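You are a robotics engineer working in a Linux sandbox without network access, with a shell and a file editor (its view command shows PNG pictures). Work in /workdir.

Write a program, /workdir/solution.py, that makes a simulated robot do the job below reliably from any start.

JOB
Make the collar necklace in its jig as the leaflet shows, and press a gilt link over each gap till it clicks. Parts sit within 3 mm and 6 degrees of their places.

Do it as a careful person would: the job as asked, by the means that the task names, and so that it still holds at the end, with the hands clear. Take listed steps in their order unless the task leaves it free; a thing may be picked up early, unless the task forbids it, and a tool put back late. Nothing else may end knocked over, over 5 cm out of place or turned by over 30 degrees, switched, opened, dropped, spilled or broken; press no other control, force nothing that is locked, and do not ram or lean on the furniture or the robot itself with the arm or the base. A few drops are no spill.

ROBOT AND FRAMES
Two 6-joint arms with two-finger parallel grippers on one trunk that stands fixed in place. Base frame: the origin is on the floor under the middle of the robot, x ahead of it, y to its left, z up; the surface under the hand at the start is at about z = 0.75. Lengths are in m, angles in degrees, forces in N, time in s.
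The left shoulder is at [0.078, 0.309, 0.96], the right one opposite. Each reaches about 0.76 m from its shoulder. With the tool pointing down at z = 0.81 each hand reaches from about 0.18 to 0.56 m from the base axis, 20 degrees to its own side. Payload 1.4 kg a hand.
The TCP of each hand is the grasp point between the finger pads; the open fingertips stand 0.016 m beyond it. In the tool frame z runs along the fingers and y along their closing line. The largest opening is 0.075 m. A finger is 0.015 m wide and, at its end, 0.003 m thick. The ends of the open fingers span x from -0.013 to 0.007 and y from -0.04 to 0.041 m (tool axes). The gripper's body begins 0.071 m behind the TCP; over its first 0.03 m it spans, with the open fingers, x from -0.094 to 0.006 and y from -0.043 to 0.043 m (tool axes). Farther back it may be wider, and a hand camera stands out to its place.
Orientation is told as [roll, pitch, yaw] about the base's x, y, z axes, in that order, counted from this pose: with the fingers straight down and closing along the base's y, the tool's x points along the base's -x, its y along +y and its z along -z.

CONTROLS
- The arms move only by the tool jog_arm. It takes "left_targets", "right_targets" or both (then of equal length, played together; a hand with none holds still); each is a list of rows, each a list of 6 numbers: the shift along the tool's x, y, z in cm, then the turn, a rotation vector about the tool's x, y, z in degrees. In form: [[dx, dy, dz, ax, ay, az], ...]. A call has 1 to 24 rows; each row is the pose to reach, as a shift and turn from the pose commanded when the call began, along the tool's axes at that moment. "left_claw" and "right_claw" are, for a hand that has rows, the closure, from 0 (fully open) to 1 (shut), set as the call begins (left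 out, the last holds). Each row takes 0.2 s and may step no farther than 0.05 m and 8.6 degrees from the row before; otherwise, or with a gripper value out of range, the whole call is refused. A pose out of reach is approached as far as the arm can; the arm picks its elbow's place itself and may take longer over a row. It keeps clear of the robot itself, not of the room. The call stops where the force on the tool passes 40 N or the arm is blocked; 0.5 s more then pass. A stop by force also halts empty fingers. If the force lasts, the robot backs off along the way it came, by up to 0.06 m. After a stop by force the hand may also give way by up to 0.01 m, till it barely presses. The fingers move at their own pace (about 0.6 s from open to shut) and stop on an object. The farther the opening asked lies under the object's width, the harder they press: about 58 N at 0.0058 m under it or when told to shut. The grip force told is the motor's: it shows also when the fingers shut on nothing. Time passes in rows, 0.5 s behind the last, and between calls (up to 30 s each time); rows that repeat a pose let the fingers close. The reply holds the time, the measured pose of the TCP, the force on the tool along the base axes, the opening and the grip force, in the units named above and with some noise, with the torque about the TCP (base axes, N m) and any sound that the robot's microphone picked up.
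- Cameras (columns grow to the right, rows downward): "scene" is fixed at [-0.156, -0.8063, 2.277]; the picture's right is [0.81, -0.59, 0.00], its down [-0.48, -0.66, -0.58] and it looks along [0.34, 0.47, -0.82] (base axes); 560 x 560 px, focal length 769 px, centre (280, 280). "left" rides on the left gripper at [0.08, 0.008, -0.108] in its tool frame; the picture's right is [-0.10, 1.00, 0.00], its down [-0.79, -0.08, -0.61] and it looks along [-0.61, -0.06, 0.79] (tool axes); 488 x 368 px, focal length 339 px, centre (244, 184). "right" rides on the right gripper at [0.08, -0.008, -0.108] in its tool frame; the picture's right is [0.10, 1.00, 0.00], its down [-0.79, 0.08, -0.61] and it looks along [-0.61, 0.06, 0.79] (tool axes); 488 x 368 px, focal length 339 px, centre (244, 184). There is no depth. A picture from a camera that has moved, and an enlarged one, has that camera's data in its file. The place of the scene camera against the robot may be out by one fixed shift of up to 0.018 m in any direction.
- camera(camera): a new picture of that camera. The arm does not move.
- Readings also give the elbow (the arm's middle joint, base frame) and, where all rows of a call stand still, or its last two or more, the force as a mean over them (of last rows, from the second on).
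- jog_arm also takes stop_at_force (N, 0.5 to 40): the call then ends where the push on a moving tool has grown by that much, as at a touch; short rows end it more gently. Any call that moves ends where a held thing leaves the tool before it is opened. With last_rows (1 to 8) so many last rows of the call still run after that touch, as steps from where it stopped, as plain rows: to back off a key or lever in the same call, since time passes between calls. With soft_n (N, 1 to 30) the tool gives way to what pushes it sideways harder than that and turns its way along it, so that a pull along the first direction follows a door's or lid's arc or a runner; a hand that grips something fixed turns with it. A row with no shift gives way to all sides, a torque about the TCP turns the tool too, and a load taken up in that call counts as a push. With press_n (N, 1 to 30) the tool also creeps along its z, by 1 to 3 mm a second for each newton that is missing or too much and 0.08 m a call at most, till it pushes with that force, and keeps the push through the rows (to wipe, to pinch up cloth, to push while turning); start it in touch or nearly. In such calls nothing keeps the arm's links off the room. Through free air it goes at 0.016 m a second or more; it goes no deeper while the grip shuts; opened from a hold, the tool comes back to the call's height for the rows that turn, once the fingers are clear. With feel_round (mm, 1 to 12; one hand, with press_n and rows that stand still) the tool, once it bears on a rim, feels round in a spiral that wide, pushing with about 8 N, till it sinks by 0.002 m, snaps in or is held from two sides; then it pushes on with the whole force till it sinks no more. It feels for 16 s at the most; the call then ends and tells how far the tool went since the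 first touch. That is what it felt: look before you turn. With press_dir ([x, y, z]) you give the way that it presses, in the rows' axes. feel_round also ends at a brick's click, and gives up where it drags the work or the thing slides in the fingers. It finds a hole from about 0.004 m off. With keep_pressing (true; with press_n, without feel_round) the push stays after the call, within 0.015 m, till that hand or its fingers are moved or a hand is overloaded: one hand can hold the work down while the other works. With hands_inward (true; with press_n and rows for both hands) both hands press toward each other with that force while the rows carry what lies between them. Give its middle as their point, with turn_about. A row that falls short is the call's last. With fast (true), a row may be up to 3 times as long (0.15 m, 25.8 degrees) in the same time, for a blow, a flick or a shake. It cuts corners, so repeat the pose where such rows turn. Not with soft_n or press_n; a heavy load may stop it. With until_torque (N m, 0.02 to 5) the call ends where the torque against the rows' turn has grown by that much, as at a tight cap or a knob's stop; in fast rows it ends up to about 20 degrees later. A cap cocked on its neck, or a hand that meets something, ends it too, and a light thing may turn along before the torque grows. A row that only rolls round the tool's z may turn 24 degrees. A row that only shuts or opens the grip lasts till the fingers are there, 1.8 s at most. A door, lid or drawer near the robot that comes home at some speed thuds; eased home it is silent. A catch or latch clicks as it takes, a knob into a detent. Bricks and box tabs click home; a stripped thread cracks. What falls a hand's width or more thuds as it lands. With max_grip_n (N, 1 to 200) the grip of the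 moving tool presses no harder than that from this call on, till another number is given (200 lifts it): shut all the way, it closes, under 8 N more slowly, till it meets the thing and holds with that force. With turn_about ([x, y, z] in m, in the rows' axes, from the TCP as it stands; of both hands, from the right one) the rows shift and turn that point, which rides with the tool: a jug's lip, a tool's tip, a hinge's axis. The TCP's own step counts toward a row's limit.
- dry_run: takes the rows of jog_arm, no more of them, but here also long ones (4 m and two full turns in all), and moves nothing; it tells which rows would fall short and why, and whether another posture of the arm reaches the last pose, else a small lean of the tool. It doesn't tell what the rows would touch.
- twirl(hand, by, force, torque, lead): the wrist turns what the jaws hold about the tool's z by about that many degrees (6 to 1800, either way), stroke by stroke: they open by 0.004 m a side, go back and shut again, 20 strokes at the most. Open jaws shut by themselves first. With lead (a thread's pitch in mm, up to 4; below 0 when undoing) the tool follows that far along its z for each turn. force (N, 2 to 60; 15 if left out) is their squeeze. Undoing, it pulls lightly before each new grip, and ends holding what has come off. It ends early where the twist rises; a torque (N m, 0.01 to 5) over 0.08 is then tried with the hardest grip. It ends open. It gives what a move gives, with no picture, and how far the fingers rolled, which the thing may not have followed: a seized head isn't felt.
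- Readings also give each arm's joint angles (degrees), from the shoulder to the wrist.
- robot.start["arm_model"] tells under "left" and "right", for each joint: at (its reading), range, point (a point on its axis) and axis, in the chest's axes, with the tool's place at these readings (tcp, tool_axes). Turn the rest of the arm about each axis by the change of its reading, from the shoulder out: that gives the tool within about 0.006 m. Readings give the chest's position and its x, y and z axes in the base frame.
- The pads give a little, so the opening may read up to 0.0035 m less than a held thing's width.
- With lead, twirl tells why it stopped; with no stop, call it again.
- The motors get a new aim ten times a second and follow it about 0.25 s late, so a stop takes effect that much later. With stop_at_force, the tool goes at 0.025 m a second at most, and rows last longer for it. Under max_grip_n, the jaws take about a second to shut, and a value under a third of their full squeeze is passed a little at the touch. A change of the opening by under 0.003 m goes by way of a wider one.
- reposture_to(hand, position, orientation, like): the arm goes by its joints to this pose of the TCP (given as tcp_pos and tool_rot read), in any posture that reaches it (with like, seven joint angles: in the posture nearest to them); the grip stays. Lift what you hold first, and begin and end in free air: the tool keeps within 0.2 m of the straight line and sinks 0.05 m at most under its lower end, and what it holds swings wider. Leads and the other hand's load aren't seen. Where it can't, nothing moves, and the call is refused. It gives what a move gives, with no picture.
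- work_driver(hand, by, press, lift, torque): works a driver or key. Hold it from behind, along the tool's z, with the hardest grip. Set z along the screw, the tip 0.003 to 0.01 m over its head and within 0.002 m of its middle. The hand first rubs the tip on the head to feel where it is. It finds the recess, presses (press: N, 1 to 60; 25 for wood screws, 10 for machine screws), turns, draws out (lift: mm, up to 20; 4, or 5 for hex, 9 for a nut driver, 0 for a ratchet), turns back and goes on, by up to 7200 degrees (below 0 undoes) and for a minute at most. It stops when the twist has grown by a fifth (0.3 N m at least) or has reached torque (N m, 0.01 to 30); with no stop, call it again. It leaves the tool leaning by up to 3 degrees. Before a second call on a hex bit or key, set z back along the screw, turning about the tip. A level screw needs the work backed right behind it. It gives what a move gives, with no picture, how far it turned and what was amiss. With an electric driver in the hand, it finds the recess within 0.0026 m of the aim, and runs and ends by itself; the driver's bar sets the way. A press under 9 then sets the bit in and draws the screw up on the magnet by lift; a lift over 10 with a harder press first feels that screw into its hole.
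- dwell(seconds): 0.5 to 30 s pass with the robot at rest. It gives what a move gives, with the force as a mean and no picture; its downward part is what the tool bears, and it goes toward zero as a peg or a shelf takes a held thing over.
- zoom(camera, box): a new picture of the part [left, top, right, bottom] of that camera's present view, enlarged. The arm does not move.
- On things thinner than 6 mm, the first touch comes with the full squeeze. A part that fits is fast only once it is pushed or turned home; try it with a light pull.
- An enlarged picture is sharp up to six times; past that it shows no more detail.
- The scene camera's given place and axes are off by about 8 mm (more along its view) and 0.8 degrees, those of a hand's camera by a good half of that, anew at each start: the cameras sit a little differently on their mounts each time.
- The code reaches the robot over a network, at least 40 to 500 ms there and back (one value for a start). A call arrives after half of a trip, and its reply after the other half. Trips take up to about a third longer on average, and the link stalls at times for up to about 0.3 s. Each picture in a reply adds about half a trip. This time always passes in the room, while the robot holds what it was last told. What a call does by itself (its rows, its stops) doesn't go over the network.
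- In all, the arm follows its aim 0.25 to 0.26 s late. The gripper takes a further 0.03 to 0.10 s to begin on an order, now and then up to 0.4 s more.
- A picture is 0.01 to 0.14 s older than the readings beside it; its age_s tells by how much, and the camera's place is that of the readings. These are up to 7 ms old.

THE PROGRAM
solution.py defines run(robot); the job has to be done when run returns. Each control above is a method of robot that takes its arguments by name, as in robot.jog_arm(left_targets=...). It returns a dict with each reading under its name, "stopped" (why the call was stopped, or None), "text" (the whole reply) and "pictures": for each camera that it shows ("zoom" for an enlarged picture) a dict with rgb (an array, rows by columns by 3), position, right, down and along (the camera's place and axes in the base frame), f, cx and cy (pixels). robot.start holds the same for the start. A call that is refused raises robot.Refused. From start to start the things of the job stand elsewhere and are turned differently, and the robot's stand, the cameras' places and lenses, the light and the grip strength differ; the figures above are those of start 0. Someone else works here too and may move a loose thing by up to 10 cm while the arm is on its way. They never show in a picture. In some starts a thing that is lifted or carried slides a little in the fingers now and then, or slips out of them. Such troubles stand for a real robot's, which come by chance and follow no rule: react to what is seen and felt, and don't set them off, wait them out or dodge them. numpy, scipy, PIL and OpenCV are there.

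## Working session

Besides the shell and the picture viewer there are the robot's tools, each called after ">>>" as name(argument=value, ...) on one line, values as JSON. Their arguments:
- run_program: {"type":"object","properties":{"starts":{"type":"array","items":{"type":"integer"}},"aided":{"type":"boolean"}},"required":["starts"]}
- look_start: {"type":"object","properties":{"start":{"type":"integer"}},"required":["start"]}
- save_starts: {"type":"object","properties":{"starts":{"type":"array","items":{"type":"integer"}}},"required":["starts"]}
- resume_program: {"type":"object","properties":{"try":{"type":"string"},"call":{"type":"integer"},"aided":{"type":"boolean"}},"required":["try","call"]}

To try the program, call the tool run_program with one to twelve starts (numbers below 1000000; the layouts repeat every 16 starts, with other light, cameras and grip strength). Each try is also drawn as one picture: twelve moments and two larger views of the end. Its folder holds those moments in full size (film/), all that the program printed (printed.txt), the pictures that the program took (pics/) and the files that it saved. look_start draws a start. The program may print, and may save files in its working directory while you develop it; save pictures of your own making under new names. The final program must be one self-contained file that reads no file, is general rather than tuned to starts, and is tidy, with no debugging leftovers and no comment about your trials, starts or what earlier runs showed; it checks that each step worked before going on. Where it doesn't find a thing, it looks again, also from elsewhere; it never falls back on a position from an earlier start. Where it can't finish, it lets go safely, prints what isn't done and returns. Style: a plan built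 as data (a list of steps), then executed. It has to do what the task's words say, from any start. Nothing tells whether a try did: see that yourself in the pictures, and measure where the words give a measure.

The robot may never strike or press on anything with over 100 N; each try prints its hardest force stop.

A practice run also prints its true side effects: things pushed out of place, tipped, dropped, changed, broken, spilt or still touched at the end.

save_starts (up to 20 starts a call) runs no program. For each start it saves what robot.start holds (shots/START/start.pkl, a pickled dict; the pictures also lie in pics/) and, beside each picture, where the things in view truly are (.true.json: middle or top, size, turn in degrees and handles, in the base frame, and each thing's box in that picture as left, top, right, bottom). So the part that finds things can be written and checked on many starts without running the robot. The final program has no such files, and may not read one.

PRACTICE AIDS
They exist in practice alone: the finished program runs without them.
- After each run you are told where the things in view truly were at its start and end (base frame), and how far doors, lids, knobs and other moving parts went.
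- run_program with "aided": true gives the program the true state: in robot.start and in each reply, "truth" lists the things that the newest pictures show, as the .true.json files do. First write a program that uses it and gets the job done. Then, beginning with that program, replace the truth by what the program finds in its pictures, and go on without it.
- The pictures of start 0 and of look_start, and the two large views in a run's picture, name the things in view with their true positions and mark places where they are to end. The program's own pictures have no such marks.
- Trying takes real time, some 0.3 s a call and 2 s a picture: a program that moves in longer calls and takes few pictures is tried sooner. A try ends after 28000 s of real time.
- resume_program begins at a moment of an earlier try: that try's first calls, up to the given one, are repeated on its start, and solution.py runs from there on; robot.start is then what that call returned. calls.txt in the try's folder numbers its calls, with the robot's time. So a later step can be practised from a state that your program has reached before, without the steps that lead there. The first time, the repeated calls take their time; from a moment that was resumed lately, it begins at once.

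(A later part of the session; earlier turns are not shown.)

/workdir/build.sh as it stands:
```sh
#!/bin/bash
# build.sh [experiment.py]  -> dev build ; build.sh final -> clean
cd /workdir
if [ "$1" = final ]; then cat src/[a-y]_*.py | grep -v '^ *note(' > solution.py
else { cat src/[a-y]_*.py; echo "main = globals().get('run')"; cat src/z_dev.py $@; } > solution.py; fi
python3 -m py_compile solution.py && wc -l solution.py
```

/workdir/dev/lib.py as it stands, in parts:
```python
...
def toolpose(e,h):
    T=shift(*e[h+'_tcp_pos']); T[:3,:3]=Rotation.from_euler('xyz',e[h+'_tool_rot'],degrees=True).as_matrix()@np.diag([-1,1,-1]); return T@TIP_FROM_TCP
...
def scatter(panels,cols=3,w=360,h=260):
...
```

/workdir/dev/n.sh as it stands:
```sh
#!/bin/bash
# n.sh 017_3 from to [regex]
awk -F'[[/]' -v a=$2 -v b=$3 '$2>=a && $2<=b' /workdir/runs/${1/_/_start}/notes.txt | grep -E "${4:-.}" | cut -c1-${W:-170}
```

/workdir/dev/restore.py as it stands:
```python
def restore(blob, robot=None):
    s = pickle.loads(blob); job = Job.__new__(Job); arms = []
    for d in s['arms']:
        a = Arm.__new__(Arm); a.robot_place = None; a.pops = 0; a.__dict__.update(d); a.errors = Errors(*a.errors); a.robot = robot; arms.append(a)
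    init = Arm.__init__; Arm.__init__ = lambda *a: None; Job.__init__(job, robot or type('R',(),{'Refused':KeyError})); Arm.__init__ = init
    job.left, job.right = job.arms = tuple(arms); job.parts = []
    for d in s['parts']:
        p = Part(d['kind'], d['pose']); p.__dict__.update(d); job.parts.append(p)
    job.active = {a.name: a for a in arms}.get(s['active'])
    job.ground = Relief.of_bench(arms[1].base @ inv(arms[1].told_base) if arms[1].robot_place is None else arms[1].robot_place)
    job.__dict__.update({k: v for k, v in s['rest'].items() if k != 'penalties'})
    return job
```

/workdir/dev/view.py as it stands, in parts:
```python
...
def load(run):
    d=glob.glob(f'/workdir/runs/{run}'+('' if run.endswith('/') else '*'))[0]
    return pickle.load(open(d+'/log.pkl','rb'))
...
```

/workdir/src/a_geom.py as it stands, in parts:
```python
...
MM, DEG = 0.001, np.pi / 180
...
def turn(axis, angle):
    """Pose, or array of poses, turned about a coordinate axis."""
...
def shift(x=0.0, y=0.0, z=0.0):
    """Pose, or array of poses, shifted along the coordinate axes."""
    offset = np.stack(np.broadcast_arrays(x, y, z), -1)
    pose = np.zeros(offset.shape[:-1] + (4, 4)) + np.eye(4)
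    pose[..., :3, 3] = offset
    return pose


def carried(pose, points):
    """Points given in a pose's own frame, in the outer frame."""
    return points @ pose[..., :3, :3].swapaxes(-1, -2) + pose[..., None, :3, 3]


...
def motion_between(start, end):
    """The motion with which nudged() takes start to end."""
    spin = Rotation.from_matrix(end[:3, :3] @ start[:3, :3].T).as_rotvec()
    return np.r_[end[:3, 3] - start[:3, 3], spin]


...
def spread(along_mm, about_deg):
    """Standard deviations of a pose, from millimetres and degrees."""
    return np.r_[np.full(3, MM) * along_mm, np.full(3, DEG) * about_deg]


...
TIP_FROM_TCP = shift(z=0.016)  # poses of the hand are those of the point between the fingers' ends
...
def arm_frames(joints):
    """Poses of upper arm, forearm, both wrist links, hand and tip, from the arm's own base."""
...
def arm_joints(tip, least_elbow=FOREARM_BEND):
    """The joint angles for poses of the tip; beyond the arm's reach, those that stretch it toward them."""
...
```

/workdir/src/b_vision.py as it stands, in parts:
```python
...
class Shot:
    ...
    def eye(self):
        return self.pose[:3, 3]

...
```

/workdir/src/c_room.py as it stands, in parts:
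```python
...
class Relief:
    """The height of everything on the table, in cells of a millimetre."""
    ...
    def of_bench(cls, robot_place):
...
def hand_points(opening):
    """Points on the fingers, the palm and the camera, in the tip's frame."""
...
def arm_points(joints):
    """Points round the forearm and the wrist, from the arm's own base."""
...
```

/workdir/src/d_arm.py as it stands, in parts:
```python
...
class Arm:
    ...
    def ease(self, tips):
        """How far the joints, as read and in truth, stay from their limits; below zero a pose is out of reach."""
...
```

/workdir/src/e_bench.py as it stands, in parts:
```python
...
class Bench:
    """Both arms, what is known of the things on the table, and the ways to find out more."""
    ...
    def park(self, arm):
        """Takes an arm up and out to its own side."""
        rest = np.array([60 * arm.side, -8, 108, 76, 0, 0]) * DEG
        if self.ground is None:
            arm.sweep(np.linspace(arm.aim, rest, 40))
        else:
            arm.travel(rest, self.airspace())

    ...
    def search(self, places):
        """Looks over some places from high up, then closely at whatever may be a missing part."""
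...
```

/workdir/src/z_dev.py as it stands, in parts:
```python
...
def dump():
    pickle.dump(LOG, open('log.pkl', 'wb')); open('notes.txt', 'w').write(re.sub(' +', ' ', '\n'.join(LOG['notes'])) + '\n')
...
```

```bash
cd /workdir/dev; grep -E "LAYOUT|inf|'[1-9][0-9]\.[0-9]" t13.out | cut -c1-150
```

```text
LAYOUT 1 (0.461, -0.05)
link [  55. -231.] 0 ['18.7rw9p-40>-40@-135,-110', '18.9rw9p-40>-40@-135,-110', '18.7rw9p-40>-40@-135,-110'] 15.4
link [  59. -379.] 0 ['16.9rw29p-10>-10@-135,-110', '17.1rw29p-10>-10@-135,-110', '16.9rw29p-10>-10@-135,-110'] 14.1
link [ -61. -217.] 0 ['14.5rw29p-5>-5@-70,-335', '14.7rw29p-5>-5@-70,-335', '14.5rw29p-5>-5@-70,-335'] 15.9
LAYOUT 2 (0.361, -0.1)
red [-182.   25.] ['10.1rw59p20>30@-135,-110', '9.4rw59p20>30@0,0', '9.4rw59p20>30@0,0', '9.4rw59p20>30@0,0'] 8.4
link [ -48. -399.] -1 ['20.6rw29p-40>28@-70,-285', '20.4rw29p-40>28@-70,-285', '20.4rw29p-40>28@-70,-285'] 10.9
link [  -9. -184.] -1 ['25.4rw29p0>0@-70,-285', '25.3rw29p0>0@-70,-285', '25.3rw29p0>0@-70,-285'] 11.0
LAYOUT 3 (0.511, 0)
red [101. 203.] ['9.1lw59p-40>-40@-135,110', '9.1lw59p-40>-40@-135,-110', '12.3lw59p-40>-40@-135,110', '10.1lw59p-40>-40@0,0'] 9.6
red [ 77. 292.] ['9.1lw59p-40>-40@-135,110', '9.1lw59p-40>-40@-135,-110', '12.3lw59p-40>-40@0,0', '11.1lw59p-20>-20@-135,110'] 12.0
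link [ 182. -214.] 1 ['22.6rw12p-40>-40@30,-305', '23.8rw12p-40>-40@30,-305', '23.3rw12p-40>-40@30,-305'] 14.5
link [ 181. -338.] 1 ['3.5rw12p-40', '11.0rw12p-40>-40@30,-305', '3.5rw12p-40'] 5.0
link [   8. -180.] -1 ['18.2rw29p-50>28@-135,-210', '19.4rw29p-50>28@-135,-210', '18.9rw29p-50>28@-135,-210'] 14.8
LAYOUT 4 (0.461, -0.1)
red [ 86. 190.] ['1.5lw34p5', '2.3lw34p-25', '10.1lw34p25>25@-100,210', '6.1lw34p-45>-45@0,0'] 6.7
link [ 173. -210.] 1 ['inflw29p0', 'inflw29p0', 'inflw29p0'] 16.1
link [  35. -402.] -1 ['17.1rw29p-50>28@-135,-210', '17.1rw29p-50>28@-135,-210', '17.1rw29p-50>28@-135,-210'] 16.9
link [ -27. -399.] -1 ['17.1rw29p-50>28@-135,-210', '17.1rw29p-50>28@-135,-210', '17.1rw29p-50>28@-135,-210'] 16.5
LAYOUT 5 (0.511, 0)
red [113. 340.] ['9.1lw59p-40>-40@-135,110', '9.1lw59p-40>-40@-135,-160', '12.3lw59p-40>-40@0,0', '11.5lw59p-30>-30@-135,110'] 9.7
link [ 160. -216.] 0 ['15.6rw29p-45>-45@-135,-260', '16.8rw29p-45>-45@-135,-260', '16.3rw29p-45>-45@-135,-260'] 15.8
link [ 163. -299.] -1 ['18.1rw29p-50>28@-135,-260', '19.3rw29p-50>28@-135,-260', '18.8rw29p-50>28@-135,-260'] 15.5
link [  26. -345.] 0 ['15.1rw29p-5>-5@-135,-160', '16.3rw29p-5>-5@-135,-160', '15.8rw29p-5>-5@-135,-160'] 15.8
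LAYOUT 6 (0.411, 0)
link [ 170. -299.] -1 ['18.4rw29p-50>28@-135,-260', '18.2rw29p-50>28@-135,-260', '18.2rw29p-50>28@-135,-260'] 16.7
LAYOUT 7 (0.511, -0.05)
red [ 86. 190.] ['9.3lw59p-40>-40@-135,110', '9.3lw59p-40>-40@-135,110', '13.2lw59p-40>-40@-135,110', '10.4lw59p-40>-40@-135,110'] 12.3
red [-149.  356.] ['0.4lw34p-5', '1.4lw34p-25', '10.1lw34p-0>-0@-135,110', '6.6lw34p-0>-0@-135,110'] 7.3
red [  9. 374.] ['4.1lw34p-11', '9.1lw59p-12>10@-135,110', '13.1lw59p-12>10@-135,110', '9.8lw59p-22>-0@-135,110'] 8.1
red [-118.  190.] ['0.4lw34p-5', '1.4lw34p-25', '10.1lw34p25>25@-135,210', '6.6lw34p-15>-15@-135,110'] 6.9
link [ 188. -346.] -1 ['27.0rw12p-40>-40@-135,-210', '27.7rw12p-40>-40@-135,-210', '27.3rw12p-40>-40@-135,-210'] 17.1
link [ 165. -236.] 0 ['14.9rw29p-40>-40@-135,-210', '15.5rw29p-40>-40@-135,-210', '15.2rw29p-40>-40@-135,-210'] 16.8
link [ -73. -251.] -1 ['17.8rw29p-50>28@-135,-210', '18.5rw29p-50>28@-135,-210', '18.2rw29p-50>28@-135,-210'] 17.4
LAYOUT 8 (0.461, 0.05)
link [  41. -407.] -1 ['19.2rw29p-45>23@-135,-210', '19.7rw29p-45>23@-135,-210', '18.8rw29p-45>23@-135,-210'] 16.5
link [-130. -389.] -1 ['20.2rw29p-45>23@-135,-210', '20.7rw29p-45>23@-135,-210', '19.8rw29p-45>23@-135,-210'] 15.7
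LAYOUT 9 (0.361, -0.05)
link [  19. -383.] 0 ['10.3rw29p20>-54@92,-245', '10.2rw29p20>-54@92,-245', '10.2rw29p20>-54@92,-245'] 11.3
LAYOUT 10 (0.411, 0)
link [  -7. -218.] -1 ['18.9rw29p-40>28@-135,-310', '18.8rw29p-40>28@-135,-310', '18.8rw29p-40>28@-135,-310'] 13.3
LAYOUT 11 (0.511, 0.05)
red [ 86. 190.] ['9.1lw59p-50>-50@0,185', '9.3lw59p-40>-40@0,185', '11.7lw59p-50>-50@0,0', '11.5lw59p-20>-10@-135,-110'] 11.8
red [ 86. 290.] ['9.1lw59p-40>-40@0,185', '9.3lw59p-40>-40@0,185', '11.7lw59p-40>-40@0,0', '11.5lw59p-20>-10@-135,-110'] 11.9
link [ 112. -273.] 1 ['2.4rw12p-30', '10.3rw12p-40>-40@-30,-245', '2.4rw12p-30'] 5.2
link [  78. -345.] 0 ['15.5rw29p-50>-50@-135,-210', '16.5rw29p-50>-50@-135,-210', '16.0rw29p-50>-50@-135,-210'] 15.3
link [ 158. -232.] 1 ['3.8rw12p-40', '11.3rw12p-40>-40@-30,-245', '3.8rw12p-40'] 5.2
link [  59. -401.] -1 ['19.1rw29p-45>23@-135,-210', '20.1rw29p-45>23@-135,-210', '19.5rw29p-45>23@-135,-210'] 16.7
LAYOUT 12 (0.461, 0.05)
link [ 152. -285.] 0 ['19.1rw9p-45>-45@-135,-310', '19.7rw9p-45>-45@-135,-310', '18.7rw9p-45>-45@-135,-310'] 16.0
link [  -2. -403.] -1 ['23.6rw29p-0>-0@-135,-210', '24.1rw29p-0>-0@-135,-210', '23.2rw29p-0>-0@-135,-210'] 15.0
LAYOUT 13 (0.461, 0)
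link [  76. -425.] 0 ['14.7rw29p-40>-40@-135,-235', '15.2rw29p-40>-40@-135,-235', '14.7rw29p-40>-40@-135,-235'] 14.0
link [-195.  -83.] -1 ['24.3rw29p-10>-10@-135,-110', '24.8rw29p-10>-10@-135,-110', '24.3rw29p-10>-10@-135,-110'] 13.8
LAYOUT 14 (0.511, -0.05)
red [-89. 178.] ['0.4lw34p-5', '1.4lw34p-25', '10.2lw34p-15>-15@-135,210', '6.7lw34p-45>-45@0,0'] 5.3
red [ 86. 190.] ['9.4lw59p-40>-40@-135,-110', '9.2lw59p-40>-40@-135,-110', '13.2lw59p-40>-40@0,260', '12.9lw59p-40>-50@0,0'] 8.6
red [-34. 389.] ['9.5lw59p-0>-0@0,260', '9.4lw59p-40>-40@-135,-110', '13.1lw59p-0>-0@0,260', '9.7lw59p-40>-40@0,0'] 8.5
red [-118.  297.] ['0.4lw34p-5', '1.4lw34p-25', '10.1lw34p-15>-15@-70,310', '7.3lw34p30>29@0,0'] 6.0
red [-180.  144.] ['0.6lw34p-5', '1.6lw34p-24', '10.3lw34p-15>-15@-135,110', '6.8lw34p-15>-15@-135,110'] 6.3
red [-170.  342.] ['0.4lw34p-5', '1.6lw34p-25', '10.1lw34p-25>-25@0,260', '5.4rw34p-45'] 2.7
link [ 176. -236.] -1 ['21.9rw29p-40>28@-135,-110', '22.5rw29p-40>28@-135,-110', '22.2rw29p-40>28@-135,-110'] 13.9
link [-193. -160.] -1 ['27.5rw12p-40>-40@-135,-110', '28.1rw12p-40>-40@-135,-110', '27.8rw12p-40>-40@-135,-110'] 13.5
LAYOUT 15 (0.461, 0)
link [  79. -457.] -1 ['17.1rw29p-50>28@-135,-210', '17.6rw29p-50>28@-135,-210', '17.1rw29p-50>28@-135,-210'] 15.5
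link [ -60. -271.] 0 ['17.4rw29p-50>-50@-135,-210', '17.9rw29p-50>-50@-135,-210', '17.4rw29p-50>-50@-135,-210'] 15.5
link [ -37. -402.] -1 ['15.2rw29p25>-53@-135,-310', '15.7rw29p25>-53@-135,-310', '15.2rw29p25>-53@-135,-310'] 15.4
```

```bash
cd /workdir/dev; W=150 ./n.sh 018_5 0 1900 'MOVE link|SETBACK' | head -60
```

```text
[844/314] MOVE link 160 from [-165. -90. 770.] up 1.00 cost 0.7 right g511 w29+14 p-30>-30 final
[890/326] MOVE link 120 from [-117. -187. 770.] up 1.00 cost 1.7 left g141 w29+14 p-40>-40 final
[940/340] MOVE link 80 from [ 88. -358. 770.] up 1.00 cost 2.5 right g501 w29+14 p-40>-40 final
[990/354] MOVE link 40 from [ -89. -351. 769.] up 1.00 cost 2.0 right g496 w29+14 p-45>-45 final
[1056/370] MOVE link 0 from [-174. -165. 769.] up 1.00 cost 2.2 right g501 w29+14 p-40>-40 final
[1104/384] MOVE link -40 from [ -25. -179. 772.] up 1.00 cost 3.9 right g976 w12+14 p-30>-30 final
[1148/398] MOVE link -80 from [ 165. -298. 758.] up -1.00 cost 18.3 right g670 w29+14 p-50>28 via [-135. -210. 764.] up -0.21
[1193/410] MOVE link -80 from [-133. -212. 763.] up -0.00 cost 15.9 right g86 w29+14 p-5>-5 via [-135. -210. 764.] up 0.00
[1232/422] MOVE link -80 from [-136. -209. 763.] up -0.00 cost 11.8 right g474 w29+14 p20>-54 via [ -28. -305. 775.] up 0.96
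[1270/434] MOVE link -80 from [ -15. -305. 765.] up -0.40 cost 17.4 right g401 w29+14 p-27>-50 via [-135. -210. 764.] up 0.00
[1305/446] MOVE link -80 from [-134. -213. 763.] up 0.11 cost 11.8 right g114 w29+14 p14>-54 via [ -28. -305. 775.] up 0.96
[1345/458] MOVE link -80 from [ -15. -306. 765.] up -0.40 cost 17.4 right g401 w29+14 p-26>-50 via [-135. -210. 764.] up 0.00
[1391/474] MOVE link -80 from [-132. -213. 763.] up 0.12 cost 9.9 right g119 w29+14 p18>-57 via [ -29. -305. 775.] up 0.99
[1429/486] MOVE link -80 from [ -7. -306. 762.] up -1.00 cost 18.2 right g674 w29+14 p-50>28 via [-135. -210. 764.] up -0.21
[1449/491] SETBACK join link -80 the part could not be turned the right way 
[1471/502] MOVE link -80 from [-133. -216. 763.] up -0.00 cost 11.4 right g470 w29+14 p20>-54 via [ -28. -305. 775.] up 0.96
[1504/514] MOVE link -80 from [ -13. -306. 764.] up -0.35 cost 16.0 right g426 w29+14 p-4>-25 via [-135. -210. 764.] up 0.00
[1544/528] MOVE link -80 from [-135. -211. 763.] up 0.09 cost 16.2 right g267 w29+14 p0>-5 via [-135. -210. 764.] up 0.00
[1588/542] MOVE link -80 from [-136. -209. 762.] up -0.11 cost 16.3 right g447 w29+14 p1>-5 via [-135. -210. 764.] up 0.00
[1627/554] MOVE link -80 from [-138. -209. 762.] up 0.08 cost 16.4 right g97 w29+14 p0>5 via [-135. -210. 764.] up 0.00
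[1663/566] MOVE link -80 from [-137. -213. 763.] up -0.00 cost 12.0 right g474 w29+14 p20>-54 via [ -28. -305. 775.] up 0.96
[1705/578] MOVE link -80 from [ -8. -305. 763.] up -0.00 cost 15.9 right g436 w29+14 p-15>-15 via [-135. -210. 764.] up 0.00
[1746/590] MOVE link -80 from [-134. -211. 762.] up -0.00 cost 15.9 right g446 w29+14 p-5>-5 via [-135. -210. 764.] up 0.00
[1771/595] SETBACK join link -80 the part could not be turned the right way 
[1785/602] MOVE link -80 from [-134. -210. 763.] up 0.08 cost 16.2 right g457 w29+14 p1>5 via [-135. -210. 764.] up 0.00
[1825/614] MOVE link -80 from [-137. -209. 764.] up 0.11 cost 12.0 right g474 w29+14 p14>-54 via [ -28. -305. 775.] up 0.96
[1859/626] MOVE link -80 from [ 1. -308. 764.] up 0.96 cost 1.7 right g516 w29+14 p-40>-25 final
[1872/628] SETBACK join link -80 the part has slid too far in the fingers 
[1897/636] MOVE link -80 from [ 1. -310. 763.] up -0.00 cost 15.9 right g581 w29+14 p-50>-50 via [-135. -210. 764.] up 0.00
```

```bash
cd /workdir/dev; W=150 ./n.sh 018_8 0 1900 'MOVE link|SETBACK' | head -60
```

```text
[741/272] MOVE link 160 from [-124. -310. 772.] up 1.00 cost 0.8 right g161 w29+14 p-20>-20 final
[788/286] MOVE link 120 from [-111. -157. 770.] up 1.00 cost 1.1 left g526 w29+14 p-15>-15 final
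[827/298] MOVE link 80 from [-169. -163. 771.] up 1.00 cost 1.3 left g151 w29+14 p-30>-30 final
[867/312] MOVE link 40 from [ -85. -248. 770.] up 1.00 cost 1.6 left g511 w29+14 p-30>-30 final
[917/317] SETBACK join link 40 the pegs do not find the holes 
[948/325] MOVE link 40 from [ -83. -254. 770.] up 1.00 cost 1.7 right g501 w29+14 p-40>-40 final
[1006/341] MOVE link 0 from [ 103. -366. 771.] up 1.00 cost 2.9 right g506 w29+14 p-35>-35 final
[1037/346] SETBACK join link 0 the part has slid too far in the fingers 
[1077/360] MOVE link 0 from [ 166. -211. 764.] up 1.00 cost 3.3 right g496 w29+14 p-45>-45 final
[1140/376] MOVE link -40 from [ 108. -366. 771.] up 1.00 cost 2.3 right g976 w12+14 p-30>-30 final
[1191/390] MOVE link -80 from [ 41. -410. 755.] up -1.00 cost 17.5 right g676 w29+14 p-45>23 via [-135. -210. 765.] up -0.37
[1238/406] MOVE link -80 from [-135. -211. 764.] up -0.00 cost 8.9 right g479 w29+14 p25>-57 via [ -29. -185. 775.] up 0.99
[1286/422] MOVE link -80 from [ -30. -185. 773.] up 1.00 cost 0.6 right g516 w29+14 p-25>-25 final
[1326/427] SETBACK join link -80 the pegs do not find the holes 
[1361/441] MOVE link -80 from [ -30. -185. 771.] up 1.00 cost 1.7 right g516 w29+14 p-25>-25 final
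[1424/457] MOVE link -120 from [-132. -390. 758.] up -1.00 cost 15.2 right g386 w29+14 p25>-53 via [-135. -310. 764.] up -0.21
[1467/473] MOVE link -120 from [-136. -307. 765.] up 0.00 cost 6.5 right g489 w29+14 p35>-55 final
[1648/545] SETBACK join link -160 no such part was found within reach 
[1791/605] SETBACK join link -160 no such part was found within reach 
```

```bash
cd /workdir/dev; W=190 ./n.sh 018_5 1232 1275; cat sh.py cr.py; python3 sh.py 3 0.9 018_5:422,423,424,425,426,427
```

```text
[1232/422] examine link [ 56. -28. 768.] share 0.61/16 at [ 66.8 -10.2 776.5] tilt 0 err [ 8.8 37.8 -10.5] yaw 20.6 truetilt 0
[1232/422] MOVE link -80 from [-136. -209. 763.] up -0.00 cost 11.8 right g474 w29+14 p20>-54 via [ -28. -305. 775.] up 0.96
[1234/423] hover [-1.8 -2.3 -0.3 0.1 0. 0.4] share 0.93/75 at [-137.9 -211.3 763. ] tilt 90 err [-5.8 -4.3 -1. ] yaw -0.3 truetilt 90
[1238/423] at grasp [-0.3 -0.5 -0.5 -0.1 0.1 -0. ]
[1239/423] gripped 28.1 [-0. -0.6 -0.9 -0.1 -0. 0.1]
[1241/424] hold [ 0.7 0.3 0.4 0. -2.4 -0.2] share 0.96/61 at [-139.4 -212.4 793.7] tilt 88 err [-6.4 -3.4 -1.4] yaw 0.7 truetilt 90
[1243/425] hold [ 0.7 -0.3 -0.3 -0. 2.9 0.1] share 0.88/62 at [ -29. -302.3 809.2] tilt 16 err [-4.1 1.7 -2.7] yaw -0.3 truetilt 16
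[1256/427] examine link [ -28. -305. 775.] share 0.98/105 at [ -14.6 -305. 764.8] tilt 113 err [-1.3 -0. -0.6] yaw 0.7 truetilt 114
[1262/430] spots link [[31, 162, -213], [8, 28, -213]]
[1266/432] examine link [ 162. -214. 768.] share 0.54/141 at [ 167. -212.8 766.8] tilt 21 err [ 6.2 4.3 -1. ] yaw -46.2 truetilt 90
[1270/434] examine link [ 28. -214. 768.] share 0.33/61 at [ 27.2 -212.5 762.9] tilt 86 err [48.1 91.4 -4.4] yaw -5.6 truetilt 114
[1270/434] MOVE link -80 from [ -15. -305. 765.] up -0.40 cost 17.4 right g401 w29+14 p-27>-50 via [-135. -210. 764.] up 0.00
[1272/435] hover [-0.1 0.6 -0.3 -0. 0. 0.2] share 0.97/35 at [ -14.7 -304.3 764.5] tilt 113 err [-1.4 0.6 -0.9] yaw 0.9 truetilt 114
[1274/435] at grasp [-0.8 -0. -0.5 -0.1 0.2 -0.1]
[1275/435] gripped 28.1 [-0.6 0. -0.5 -0.1 0.1 -0.1]
from lib import *
# sh.py cols scale RUN:i,j,k ...   (negative index: no overlay)
ims=[];lab=[]
for a in sys.argv[3:]:
    run,idx=a.split(':'); L=load(run.replace('_','_start')+'/')
    for i in eval('['+idx+']'):
        s=getshot(L,abs(i)); im=img(s); F=[f for f in L['fits'] if i in f['shots']]
        R=[f for f in F if f['who']=='fitted']
        if R: F=[f for f in F if f['who']!='fitted']+[max(R,key=lambda f:f['matched']-.5*f['n'])]
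        for f in F:
            s.pose=f['cams'][f['shots'].index(i)]; overlay(s,f['kind'],f['pose'],im,(0,255,255) if f['kind'] else (255,0,255))
        ims.append(im); lab.append(f'{run}:{abs(i)}')
mont(ims,'a',int(sys.argv[1]),lab,float(sys.argv[2]))
from lib import *
# cr.py cols size_px radius_mm RUN:i,j  -> crops round the last part fit in each shot (negative: no overlay)
ims=[];lab=[]; S=int(sys.argv[2]); rad=float(sys.argv[3])*MM
for a in sys.argv[4:]:
    run,idx=a.split(':'); L=load(run.replace('_','_start')+'/')
    for i in eval('['+idx+']'):
        s=getshot(L,abs(i)); F=[f for f in L['fits'] if abs(i) in f['shots'] and f['kind']]
        f=max(F,key=lambda f:f['matched']-.5*f['n']); s.pose=f['cams'][f['shots'].index(abs(i))]
        c=s.project(f['pose'][:3,3]); r=rad*s.scale(f['pose'][:3,3]); k=S/2/r
        im=cv2.warpAffine(img(s),np.array([[k,0,S/2-k*c[0]],[0,k,S/2-k*c[1]]]),(S,S),flags=cv2.INTER_CUBIC)
        if i>0: dots(im,(s.project(outline_probes(s,SHAPES[f['kind']],f['pose'])[0])-c)*k+S/2,(0,255,255))
        ims.append(im); lab.append(f'{run}:{abs(i)}')
mont(ims,'a',int(sys.argv[1]),lab,1)
```

View /workdir/pics/a.png

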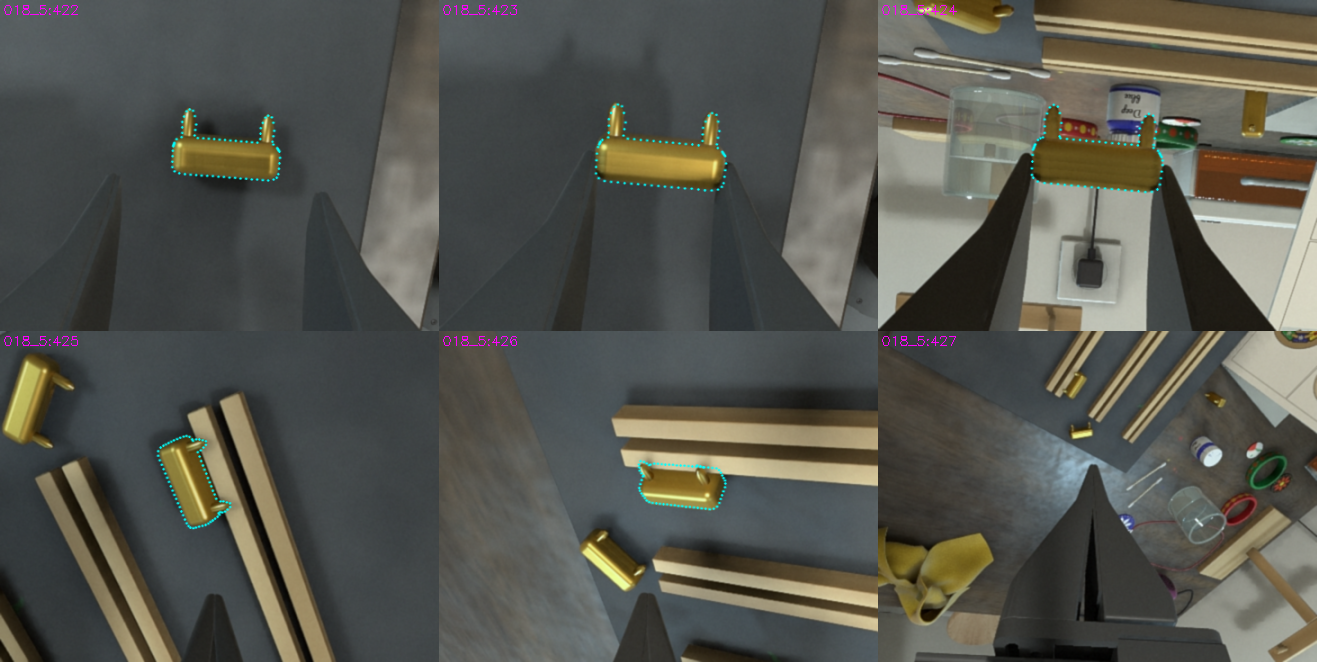

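```bash
cd /workdir; cat > dev/e8.py <<'E'
def run(robot):
    rng = np.random.default_rng(int(abs(robot.start['left_tcp_pos'][0]) * 1e4)); b = Bench(robot); out = []
    for a in b.arms: b.park(a)
    a = b.right; t0 = time.time()
    while len(out) < 330:
        y, z = rng.uniform(-.58, .15), rng.uniform(.755, .86)
        R = turn(Z, rng.uniform(-180, 180) * DEG) @ turn(Y, np.pi + rng.uniform(-55, 38) * DEG) @ turn(X, rng.normal(0, 10) * DEG)
        tips = shift(np.linspace(.36, .13, 24), y, z) @ R
        ok = a.ease(tips) > 1 * DEG
        if ok[10:].sum() < 4: continue
        tips = tips[ok]
        now = a.told_base @ arm_frames(a.aim)[-1] @ inv(TIP_FROM_TCP)
        rows = [(motion_between(np.eye(4), s) / spread(10, 1)).tolist() for s in inv(now) @ tips @ inv(TIP_FROM_TCP)]
        try: text = robot.dry_run(right_targets=rows)['text']
        except robot.Refused as e: text = 'REFUSED ' + str(e)
        out.append((tips, text))
    pickle.dump(out, open('dry.pkl', 'wb')); print(time.time() - t0)
E
./build.sh dev/e8.py
```

```text
1795 solution.py
```

>>> run_program(starts=[9,2], aided=true)

```text
start 9: the program ran to its end; ended at 125 s after 332 calls; force stops 0; side effects: none; picture: runs/019_start9/film.png
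truly, at the start (base frame, m): centre plaque middle [0.21, -0.346, 0.763], turned -91.0 degrees; painted plaque middle [0.28, 0.331, 0.761], turned -90.0 degrees; painted plaque middle [0.447, 0.14, 0.763], turned 90.0 degrees; painted plaque middle [0.384, 0.167, 0.763], turned -60.0 degrees; painted plaque middle [0.48, 0.334, 0.76], turned 171.0 degrees; gilt link middle [0.41, -0.238, 0.766], turned 101.0 degrees; gilt link middle [0.464, -0.411, 0.766], turned -177.0 degrees; gilt link middle [0.518, -0.384, 0.758], turned -129.0 degrees; gilt link middle [0.313, -0.437, 0.758], turned 81.0 degrees; gilt link middle [0.275, -0.218, 0.766], turned -80.0 degrees; gilt link middle [0.283, -0.386, 0.766], turned -71.0 degrees; gilt link middle [0.212, -0.184, 0.766], turned -90.0 degrees; gilt link middle [0.38, -0.433, 0.756], turned 15.0 degrees; gilt link middle [0.358, -0.265, 0.766], turned -172.0 degrees; necklace jig middle [0.361, -0.05, 0.765], turned -90.0 degrees; black project board middle [0.341, -0.05, 0.758], turned -90.0 degrees
truly, at the end (base frame, m): centre plaque middle [0.21, -0.346, 0.763], turned -91.0 degrees; painted plaque middle [0.28, 0.331, 0.761], turned -90.0 degrees; painted plaque middle [0.447, 0.14, 0.763], turned 90.0 degrees; painted plaque middle [0.384, 0.167, 0.763], turned -60.0 degrees; painted plaque middle [0.48, 0.334, 0.76], turned 171.0 degrees; gilt link middle [0.41, -0.238, 0.766], turned 101.0 degrees; gilt link middle [0.464, -0.411, 0.766], turned -177.0 degrees; gilt link middle [0.518, -0.384, 0.758], turned -129.0 degrees; gilt link middle [0.313, -0.437, 0.758], turned 81.0 degrees; gilt link middle [0.275, -0.218, 0.766], turned -80.0 degrees; gilt link middle [0.283, -0.386, 0.766], turned -71.0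 degrees; gilt link middle [0.212, -0.184, 0.766], turned -90.0 degrees; gilt link middle [0.38, -0.433, 0.756], turned 15.0 degrees; gilt link middle [0.358, -0.265, 0.766], turned -172.0 degrees; painted t-shirt middle [0.303, 0.489, 0.782], its own corners (two of the hem, then the upper outer ends) [[0.224, 0.485, 0.751], [0.296, 0.493, 0.751], [0.352, 0.391, 0.751], [0.248, 0.566, 0.751]], the middle of its top edge [0.387, 0.467, 0.755], 20% lying open; polishing cloth middle [0.321, -0.705, 0.768], its own corners [[0.253, -0.63, 0.755], [0.234, -0.713, 0.756], [0.402, -0.727, 0.751], [0.362, -0.607, 0.751]], 24% lying open
135.86218190193176

start 2: the program ran to its end; ended at 75 s after 332 calls; force stops 0; side effects: none; picture: runs/019_start2/film.png
truly, at the start (base frame, m): centre plaque middle [0.258, -0.36, 0.763], turned 1.0 degrees; painted plaque middle [0.447, 0.09, 0.763], turned 90.0 degrees; painted plaque middle [0.281, 0.178, 0.763], turned 157.0 degrees; painted plaque middle [0.392, 0.177, 0.763], turned -138.0 degrees; painted plaque middle [0.311, 0.09, 0.763], turned 90.0 degrees; painted plaque middle [0.394, 0.279, 0.762], turned -35.0 degrees; painted plaque middle [0.179, -0.075, 0.761], turned -91.0 degrees; painted plaque middle [0.487, 0.247, 0.763], turned -112.0 degrees; gilt link middle [0.515, -0.355, 0.758], turned -46.0 degrees; gilt link middle [0.412, -0.367, 0.766], turned -90.0 degrees; gilt link middle [0.313, -0.499, 0.758], turned 124.0 degrees; gilt link middle [0.392, -0.454, 0.766], turned -162.0 degrees; gilt link middle [0.241, -0.424, 0.766], turned 41.0 degrees; gilt link middle [0.272, -0.273, 0.766], turned 10.0 degrees; gilt link middle [0.352, -0.284, 0.766], turned -110.0 degrees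; necklace jig middle [0.361, -0.1, 0.765], turned -90.0 degrees
truly, at the end (base frame, m): centre plaque middle [0.258, -0.36, 0.763], turned 1.0 degrees; painted plaque middle [0.238, 0.262, 0.763], turned -155.0 degrees; painted plaque middle [0.447, 0.09, 0.763], turned 90.0 degrees; painted plaque middle [0.281, 0.178, 0.763], turned 157.0 degrees; painted plaque middle [0.392, 0.177, 0.763], turned -138.0 degrees; painted plaque middle [0.311, 0.09, 0.763], turned 90.0 degrees; painted plaque middle [0.394, 0.279, 0.762], turned -35.0 degrees; painted plaque middle [0.179, -0.075, 0.761], turned -91.0 degrees; painted plaque middle [0.487, 0.247, 0.763], turned -112.0 degrees; gilt link middle [0.515, -0.355, 0.758], turned -46.0 degrees; gilt link middle [0.46, -0.459, 0.766], turned -75.0 degrees; gilt link middle [0.412, -0.367, 0.766], turned -90.0 degrees; gilt link middle [0.313, -0.499, 0.758], turned 124.0 degrees; gilt link middle [0.392, -0.454, 0.766], turned -162.0 degrees; gilt link middle [0.241, -0.424, 0.766], turned 41.0 degrees; gilt link middle [0.272, -0.273, 0.766], turned 10.0 degrees
110.12858891487122
```

```bash
cd /workdir/dev; cat > t44.py <<'E'
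from lib import *
import re
D=sum((pickle.load(open(f,'rb')) for f in glob.glob('../runs/019_*/dry.pkl')),[])
C=Counter(re.sub(r'[-\d.]+','#',m) for _,t in D for m in re.findall(r'row \d+: ([^;)]*)',t))
print(C.most_common(8)); print(Counter(t[:30] for _,t in D).most_common(5))
print([t for _,t in D if 'body' in t][1][:900])
E
python3 t44.py
```

```text
[("the arm would meet the robot's body", 456), ('joint # at its end (# is at the shoulder', 43), ('joint #, # at its end (# is at the shoulder', 11)]
[('right hand would fall short: r', 510), ('every row is in reach', 150)]
right hand would fall short: row 17, 18, 19, 20, 21, 22, 23, 24 (row 17: the arm would meet the robot's body; short by 0.004 m and 0.0 degrees; no clear posture reaches the last pose from here)
```

```bash
cd /workdir/dev; cat > t44.py <<'E'
from lib import *
import re
D=sum((pickle.load(open(f,'rb')) for f in glob.glob('../runs/019_*/dry.pkl')),[])
B=[];F=[]
for tips,t in D:
    m=re.search(r"\(row (\d+): the arm would meet",t)
    if m and int(m[1])>1: k=int(m[1])-1; B.append(tips[k]); F+=list(tips[:k][-2:])
    elif 'every' in t: F.append(tips[-1])
B=np.array(B);F=np.array(F); print(len(B),len(F))
base=shift(.06,-.3,.96)
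def pts(T): return np.concatenate([carried(T,hand_points(.075)),carried(base,arm_points(arm_joints(inv(base)@T)))],1)
if __name__=='__main__':
  PF=pts(F).reshape(-1,3); PF=PF[PF[:,0]<.26]
  scatter([('x z y<-.47',[PF[PF[:,1]<-.47][:,[0,2]]]),('x z -.47..-.38',[PF[(PF[:,1]>-.47)&(PF[:,1]<-.38)][:,[0,2]]]),('x z -.38..-.22',[PF[(PF[:,1]>-.38)&(PF[:,1]<-.22)][:,[0,2]]]),('x z >-.22',[PF[PF[:,1]>-.22][:,[0,2]]]),('tip y x',[B[:,[1,0],3]]),('tip z x',[B[:,[2,0],3]])],3,440,330)
  g=Relief.of_bench(np.eye(4)); 
  for T in (B,F):
    P=pts(T); d=np.where((P[...,2]<.9)&(abs(P[...,1])<.47),P[...,0],9).min(1); print(np.percentile(d,[0,1,5,25,50,75,95,99,100])*1000)
E
python3 t44.py
```

```text
435 1020
[-13.98  33.48  68.47 128.58 146.2  154.33 160.78 179.77 207.52]
[ -54.15   25.02   75.59  140.05  161.32  171.14  216.66 9000.   9000.  ]
```

View /workdir/pics/a.png

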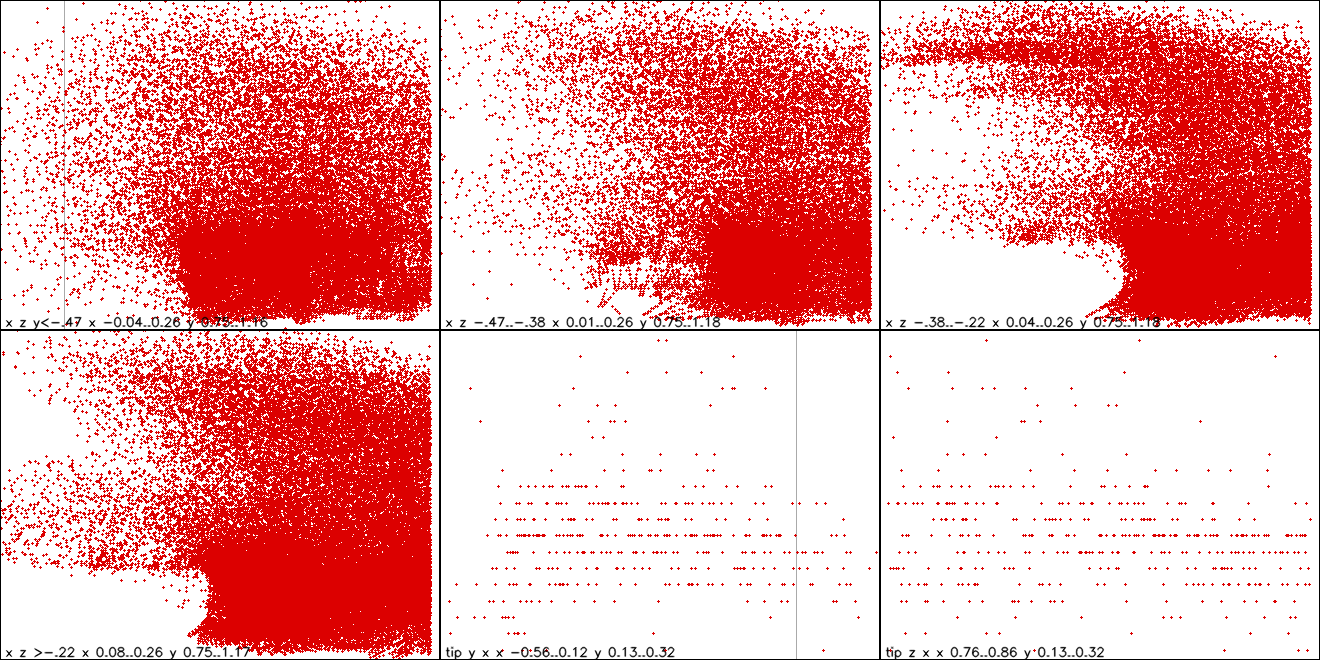

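```bash
cd /workdir/dev; cat > t45.py <<'E'
from t44 import *
def sd(P,p):
    d=np.stack([P[...,0]-p[0],abs(P[...,1])-p[1],np.maximum(p[2]-P[...,2],P[...,2]-p[3])],-1)
    return norm(d.clip(0),axis=-1)+d.max(-1).clip(None,0)
for op in (.075,):
    H=hand_points(op)
    PB,PF=carried(B,H),carried(F,H)
    def f(p): return np.r_[(sd(PB,p).min(1)-p[4]).clip(0),(sd(PF,p).min(1)-p[4]).clip(None,0)]*1000
    r=least_squares(f,[.147,.46,.8,.86,.012],loss='cauchy',f_scale=2,x_scale=.01); print(r.x*1000)
    p=r.x
    print(np.percentile(sd(PB,p).min(1)-p[4],[0,5,50,75,90,95,99,100])*1000,np.percentile(sd(PF,p).min(1)-p[4],[0,1,5,10,50])*1000)
    for T,d in zip(B,sd(PB,p).min(1)-p[4]):
        if d>.008: print(round(d*1000),(T[:3,3]*1000).round(),(arm_joints(inv(base)@T)/DEG).round(),(carried(T,np.array([[-.096,0,-.087],[.1,0,-.13]]))*1000).round().ravel())
L=load('018_start9/'); e=L['calls'][275][2]; T=toolpose(e,'right'); print(T,e['right_grip_width'],sd(carried(T,hand_points(e['right_grip_width'])),p).min()-p[4],arm_joints(inv(base)@T)/DEG); print([n for n in L['notes'] if 'right [' in n or 'place' in n])
E
python3 t45.py
```

```text
435 1020
[ 16090.42  16363.01 -15126.9   16781.18 -15927.13]
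[-21.41 -10.48  -3.13  -0.74   3.05   8.97  29.3   44.24] [-19.25 -11.7   -1.66   0.37   8.7 ]
10 [ 150. -544.  803.] [-47.   4. 149.  19.  19. -96.] [ 224. -450.  852.  105. -572.  958.]
15 [ 220. -192.  859.] [ 40. -24. 148.  37.   4. -11.] [ 251. -134.  971.  122. -287.  950.]
9 [ 220. -141.  803.] [ 46. -13. 158.  10.   8.  26.] [ 269. -134.  923.   83. -195.  876.]
9 [ 210. -179.  826.] [ 35. -13. 149.  31.  -5.  -1.] [ 273. -143.  933.  111. -261.  927.]
32 [ 220. -217.  836.] [ 23. -12. 145.  38.  -3.   7.] [ 301. -200.  936.  109. -258.  950.]
37 [ 240. -219.  840.] [ 33. -16. 147.  34.  13.  15.] [ 298. -187.  951.  106. -241.  932.]
19 [ 220. -444.  856.] [-58. -26. 153.  26. -18.   3.] [ 220. -503.  972.  113. -341.  924.]
16 [ 240. -277.  821.] [ 26. -26. 161.  25.  26.  31.] [ 281. -266.  944.   93. -234.  880.]
30 [ 230. -336.  812.] [-11. -11. 151.  31.   3.  10.] [ 305. -362.  914.  118. -290.  922.]
36 [ 240. -394.  849.] [ -9. -23. 152.  30.  25.  18.] [ 294. -392.  967.  128. -292.  913.]
44 [ 250. -219.  850.] [ 27. -19. 147.  33.   5.   2.] [ 303. -186.  964.  121. -268.  939.]
22 [ 220. -279.  829.] [  8. -22. 153.  36.   7.  27.] [ 288. -303.  937.   99. -235.  930.]
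12 [ 150. -467.  839.] [-39.  -9. 146.  37.  27.  15.] [ 225. -505.  937.  118. -336.  932.]
10 [ 140. -229.  854.] [  9. -16. 148.  65.  -4.  85.] [ 187. -325.  928.  159. -136.  988.]
11 [ 210. -402.  804.] [-43. -23. 163.  20. -17. -39.] [ 257. -402.  925.   62. -399.  875.]
26 [ 170. -482.  845.] [-56. -36. 162.  18.   4.   4.] [ 185. -505.  971.   97. -343.  892.]
10 [ 280. -319.  792.] [-38.   2. 161.   7. -54. -74.] [ 274. -333.  921.  159. -429.  787.]
20 [ 220. -265.  816.] [-15.  -1. 148.  37. -22.  12.] [ 300. -340.  885.  124. -268.  949.]
22 [ 230. -182.  849.] [ 41. -29. 155.  26.  10.   9.] [ 261. -154.  972.   96. -251.  913.]
9 [ 200. -313.  781.] [ 10.  -5. 156.  26.  16.  15.] [ 288. -298.  876.   90. -272.  895.]
27 [ 200. -442.  847.] [-43. -24. 151.  31.   0.  -9.] [ 251. -468.  963.   88. -356.  931.]
8 [ 240. -471.  810.] [-79.  16. 145.  23. -38.  74.] [ 121. -521.  819.  234. -459.  973.]
29 [ 240. -232.  827.] [ 26. -24. 157.  25.   8.   7.] [ 289. -209.  944.  101. -267.  906.]
17 [ 190. -326.  804.] [ -3.   5. 144.  42.   7.   5.] [ 300. -328.  872.  117. -297.  948.]
16 [ 150. -516.  823.] [-71. -21. 160.   8.  -3.   6.] [ 147. -552.  948.  103. -369.  878.]
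[[-0.09  0.99  0.13  0.22]
 [ 0.99  0.07  0.11 -0.38]
 [ 0.1   0.14 -0.99  0.81]
 [ 0.    0.    0.    1.  ]] 0.0646 0.0034217802162839206 [-45.16  -3.28 146.8   35.7   -9.78  40.21]
['[70/28] right [-339.3   45.8   -4.5   -0.3   -0.9    0.3] [0.  0.2 0.1 4.7 0.1 4.8] [0.4 0.5 0.5 0.2 0.1 0.1]', '[70/28] place [-361.1   49.9    0.     0.     0.     0. ]']
```

```bash
cd /workdir/dev; cat > t45.py <<'E'
from t44 import *
def sd(P,p):
    d=np.stack([P[...,0]-p[0],abs(P[...,1])-p[1],np.maximum(p[2]-P[...,2],P[...,2]-p[3])],-1)
    a=norm(d.clip(0),axis=-1)+d.max(-1).clip(None,0)-.015
    b=np.maximum(np.hypot(P[...,0]-.06,abs(P[...,1])-.3)-p[4],P[...,2]-1.1)
    return np.minimum(a,b)
H=hand_points(.075)
PB,PF=carried(B,H),carried(F,H)
def f(p): return np.r_[(sd(PB,p).min(1)).clip(0),(sd(PF,p).min(1)).clip(None,0)]*1000
r=least_squares(f,[.147,.46,.8,.86,.07],loss='soft_l1',f_scale=2,x_scale=.01); print(r.x*1000)
p=r.x
print(np.percentile(sd(PB,p).min(1),[0,5,50,75,90,95,99,100])*1000,np.percentile(sd(PF,p).min(1),[0,1,5,10,50])*1000)
for T,d in zip(B,sd(PB,p).min(1)):
    if d>.004: print(round(d*1000),(T[:3,3]*1000).round(),(arm_joints(inv(base)@T)/DEG).round(),(carried(T,np.array([[-.096,0,-.087],[.1,0,-.13]]))*1000).round().ravel())
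print(Counter(tuple((H[i]*1000).round()) for i,d in zip(sd(PF,p).argmin(1),sd(PF,p).min(1)) if d<-.003))
L=load('018_start9/'); e=L['calls'][275][2]; T=toolpose(e,'right'); print(sd(carried(T,hand_points(e['right_grip_width'])),p).min())
E
python3 t45.py | sed 's/np.float64//g'
```

```text
435 1020
[147.74 423.73 802.57 842.95  40.22]
[-29.78 -13.62  -3.04  -0.29   2.25   3.98   7.85  13.84] [-19.92 -15.59  -4.74   0.38  10.35]
5 [ 200. -269.  858.] [-36. -14. 152.  56. -22.  67.] [ 170. -390.  895.  220. -240. 1019.]
4 [ 200. -435.  818.] [-67.   1. 143.  43. -37. -81.] [ 233. -454.  942.   51. -487.  864.]
14 [ 150. -544.  803.] [-47.   4. 149.  19.  19. -96.] [ 224. -450.  852.  105. -572.  958.]
6 [ 220. -141.  803.] [ 46. -13. 158.  10.   8.  26.] [ 269. -134.  923.   83. -195.  876.]
6 [ 210. -179.  826.] [ 35. -13. 149.  31.  -5.  -1.] [ 273. -143.  933.  111. -261.  927.]
5 [ 240. -218.  790.] [ 22. -14. 160.  20.  11.  83.] [ 258. -294.  894.  159. -119.  893.]
6 [ 220. -444.  856.] [-58. -26. 153.  26. -18.   3.] [ 220. -503.  972.  113. -341.  924.]
6 [ 180. -481.  839.] [-52. -20. 151.  33.  -9. -81.] [ 237. -423.  939.   59. -516.  944.]
5 [ 170. -158.  859.] [ 51. -24. 147.  44.   9.  44.] [ 239. -156.  968.   40. -180.  957.]
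10 [ 250. -219.  850.] [ 27. -19. 147.  33.   5.   2.] [ 303. -186.  964.  121. -268.  939.]
7 [ 140. -229.  854.] [  9. -16. 148.  65.  -4.  85.] [ 187. -325.  928.  159. -136.  988.]
8 [ 210. -402.  804.] [-43. -23. 163.  20. -17. -39.] [ 257. -402.  925.   62. -399.  875.]
5 [ 210. -464.  805.] [-46.  -1. 144.  30.  13.  60.] [ 190. -531.  914.  248. -339.  904.]
8 [ 140. -555.  759.] [-51.  15. 154.  -0.  19. -99.] [ 215. -461.  807.   90. -576.  914.]
5 [ 240. -471.  810.] [-79.  16. 145.  23. -38.  74.] [ 121. -521.  819.  234. -459.  973.]
4 [ 170. -513.  788.] [-55.  -1. 150.  20.  -4. -88.] [ 236. -451.  881.   65. -554.  907.]
4 [ 170. -453.  854.] [-87.  -7. 145.  52. -20.  87.] [  51. -471.  902.  221. -471. 1009.]
5 [ 190. -326.  804.] [ -3.   5. 144.  42.   7.   5.] [ 300. -328.  872.  117. -297.  948.]
12 [ 200. -313.  856.] [-50. -38. 160.  56. -45. -80.] [ 211. -319.  985.   64. -403.  877.]
5 [ 200. -495.  760.] [-59.   7. 152.  12. -20. -93.] [ 240. -444.  872.   77. -558.  848.]
12 [ 150. -516.  823.] [-71. -21. 160.   8.  -3.   6.] [ 147. -552.  948.  103. -369.  878.]
5 [ 180. -488.  758.] [-45.  15. 143.  25.   2. -82.] [ 261. -432.  841.  107. -550.  891.]
Counter({((115.0), (-32.0), (-145.0)): 22, ((115.0), (32.0), (-145.0)): 16, ((60.0), (32.0), (-100.0)): 8, ((99.0), (32.0), (-123.0)): 8, ((60.0), (-32.0), (-100.0)): 5, ((99.0), (-32.0), (-123.0)): 2, ((115.0), (0.0), (-145.0)): 1})
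0.007106415114865313
```

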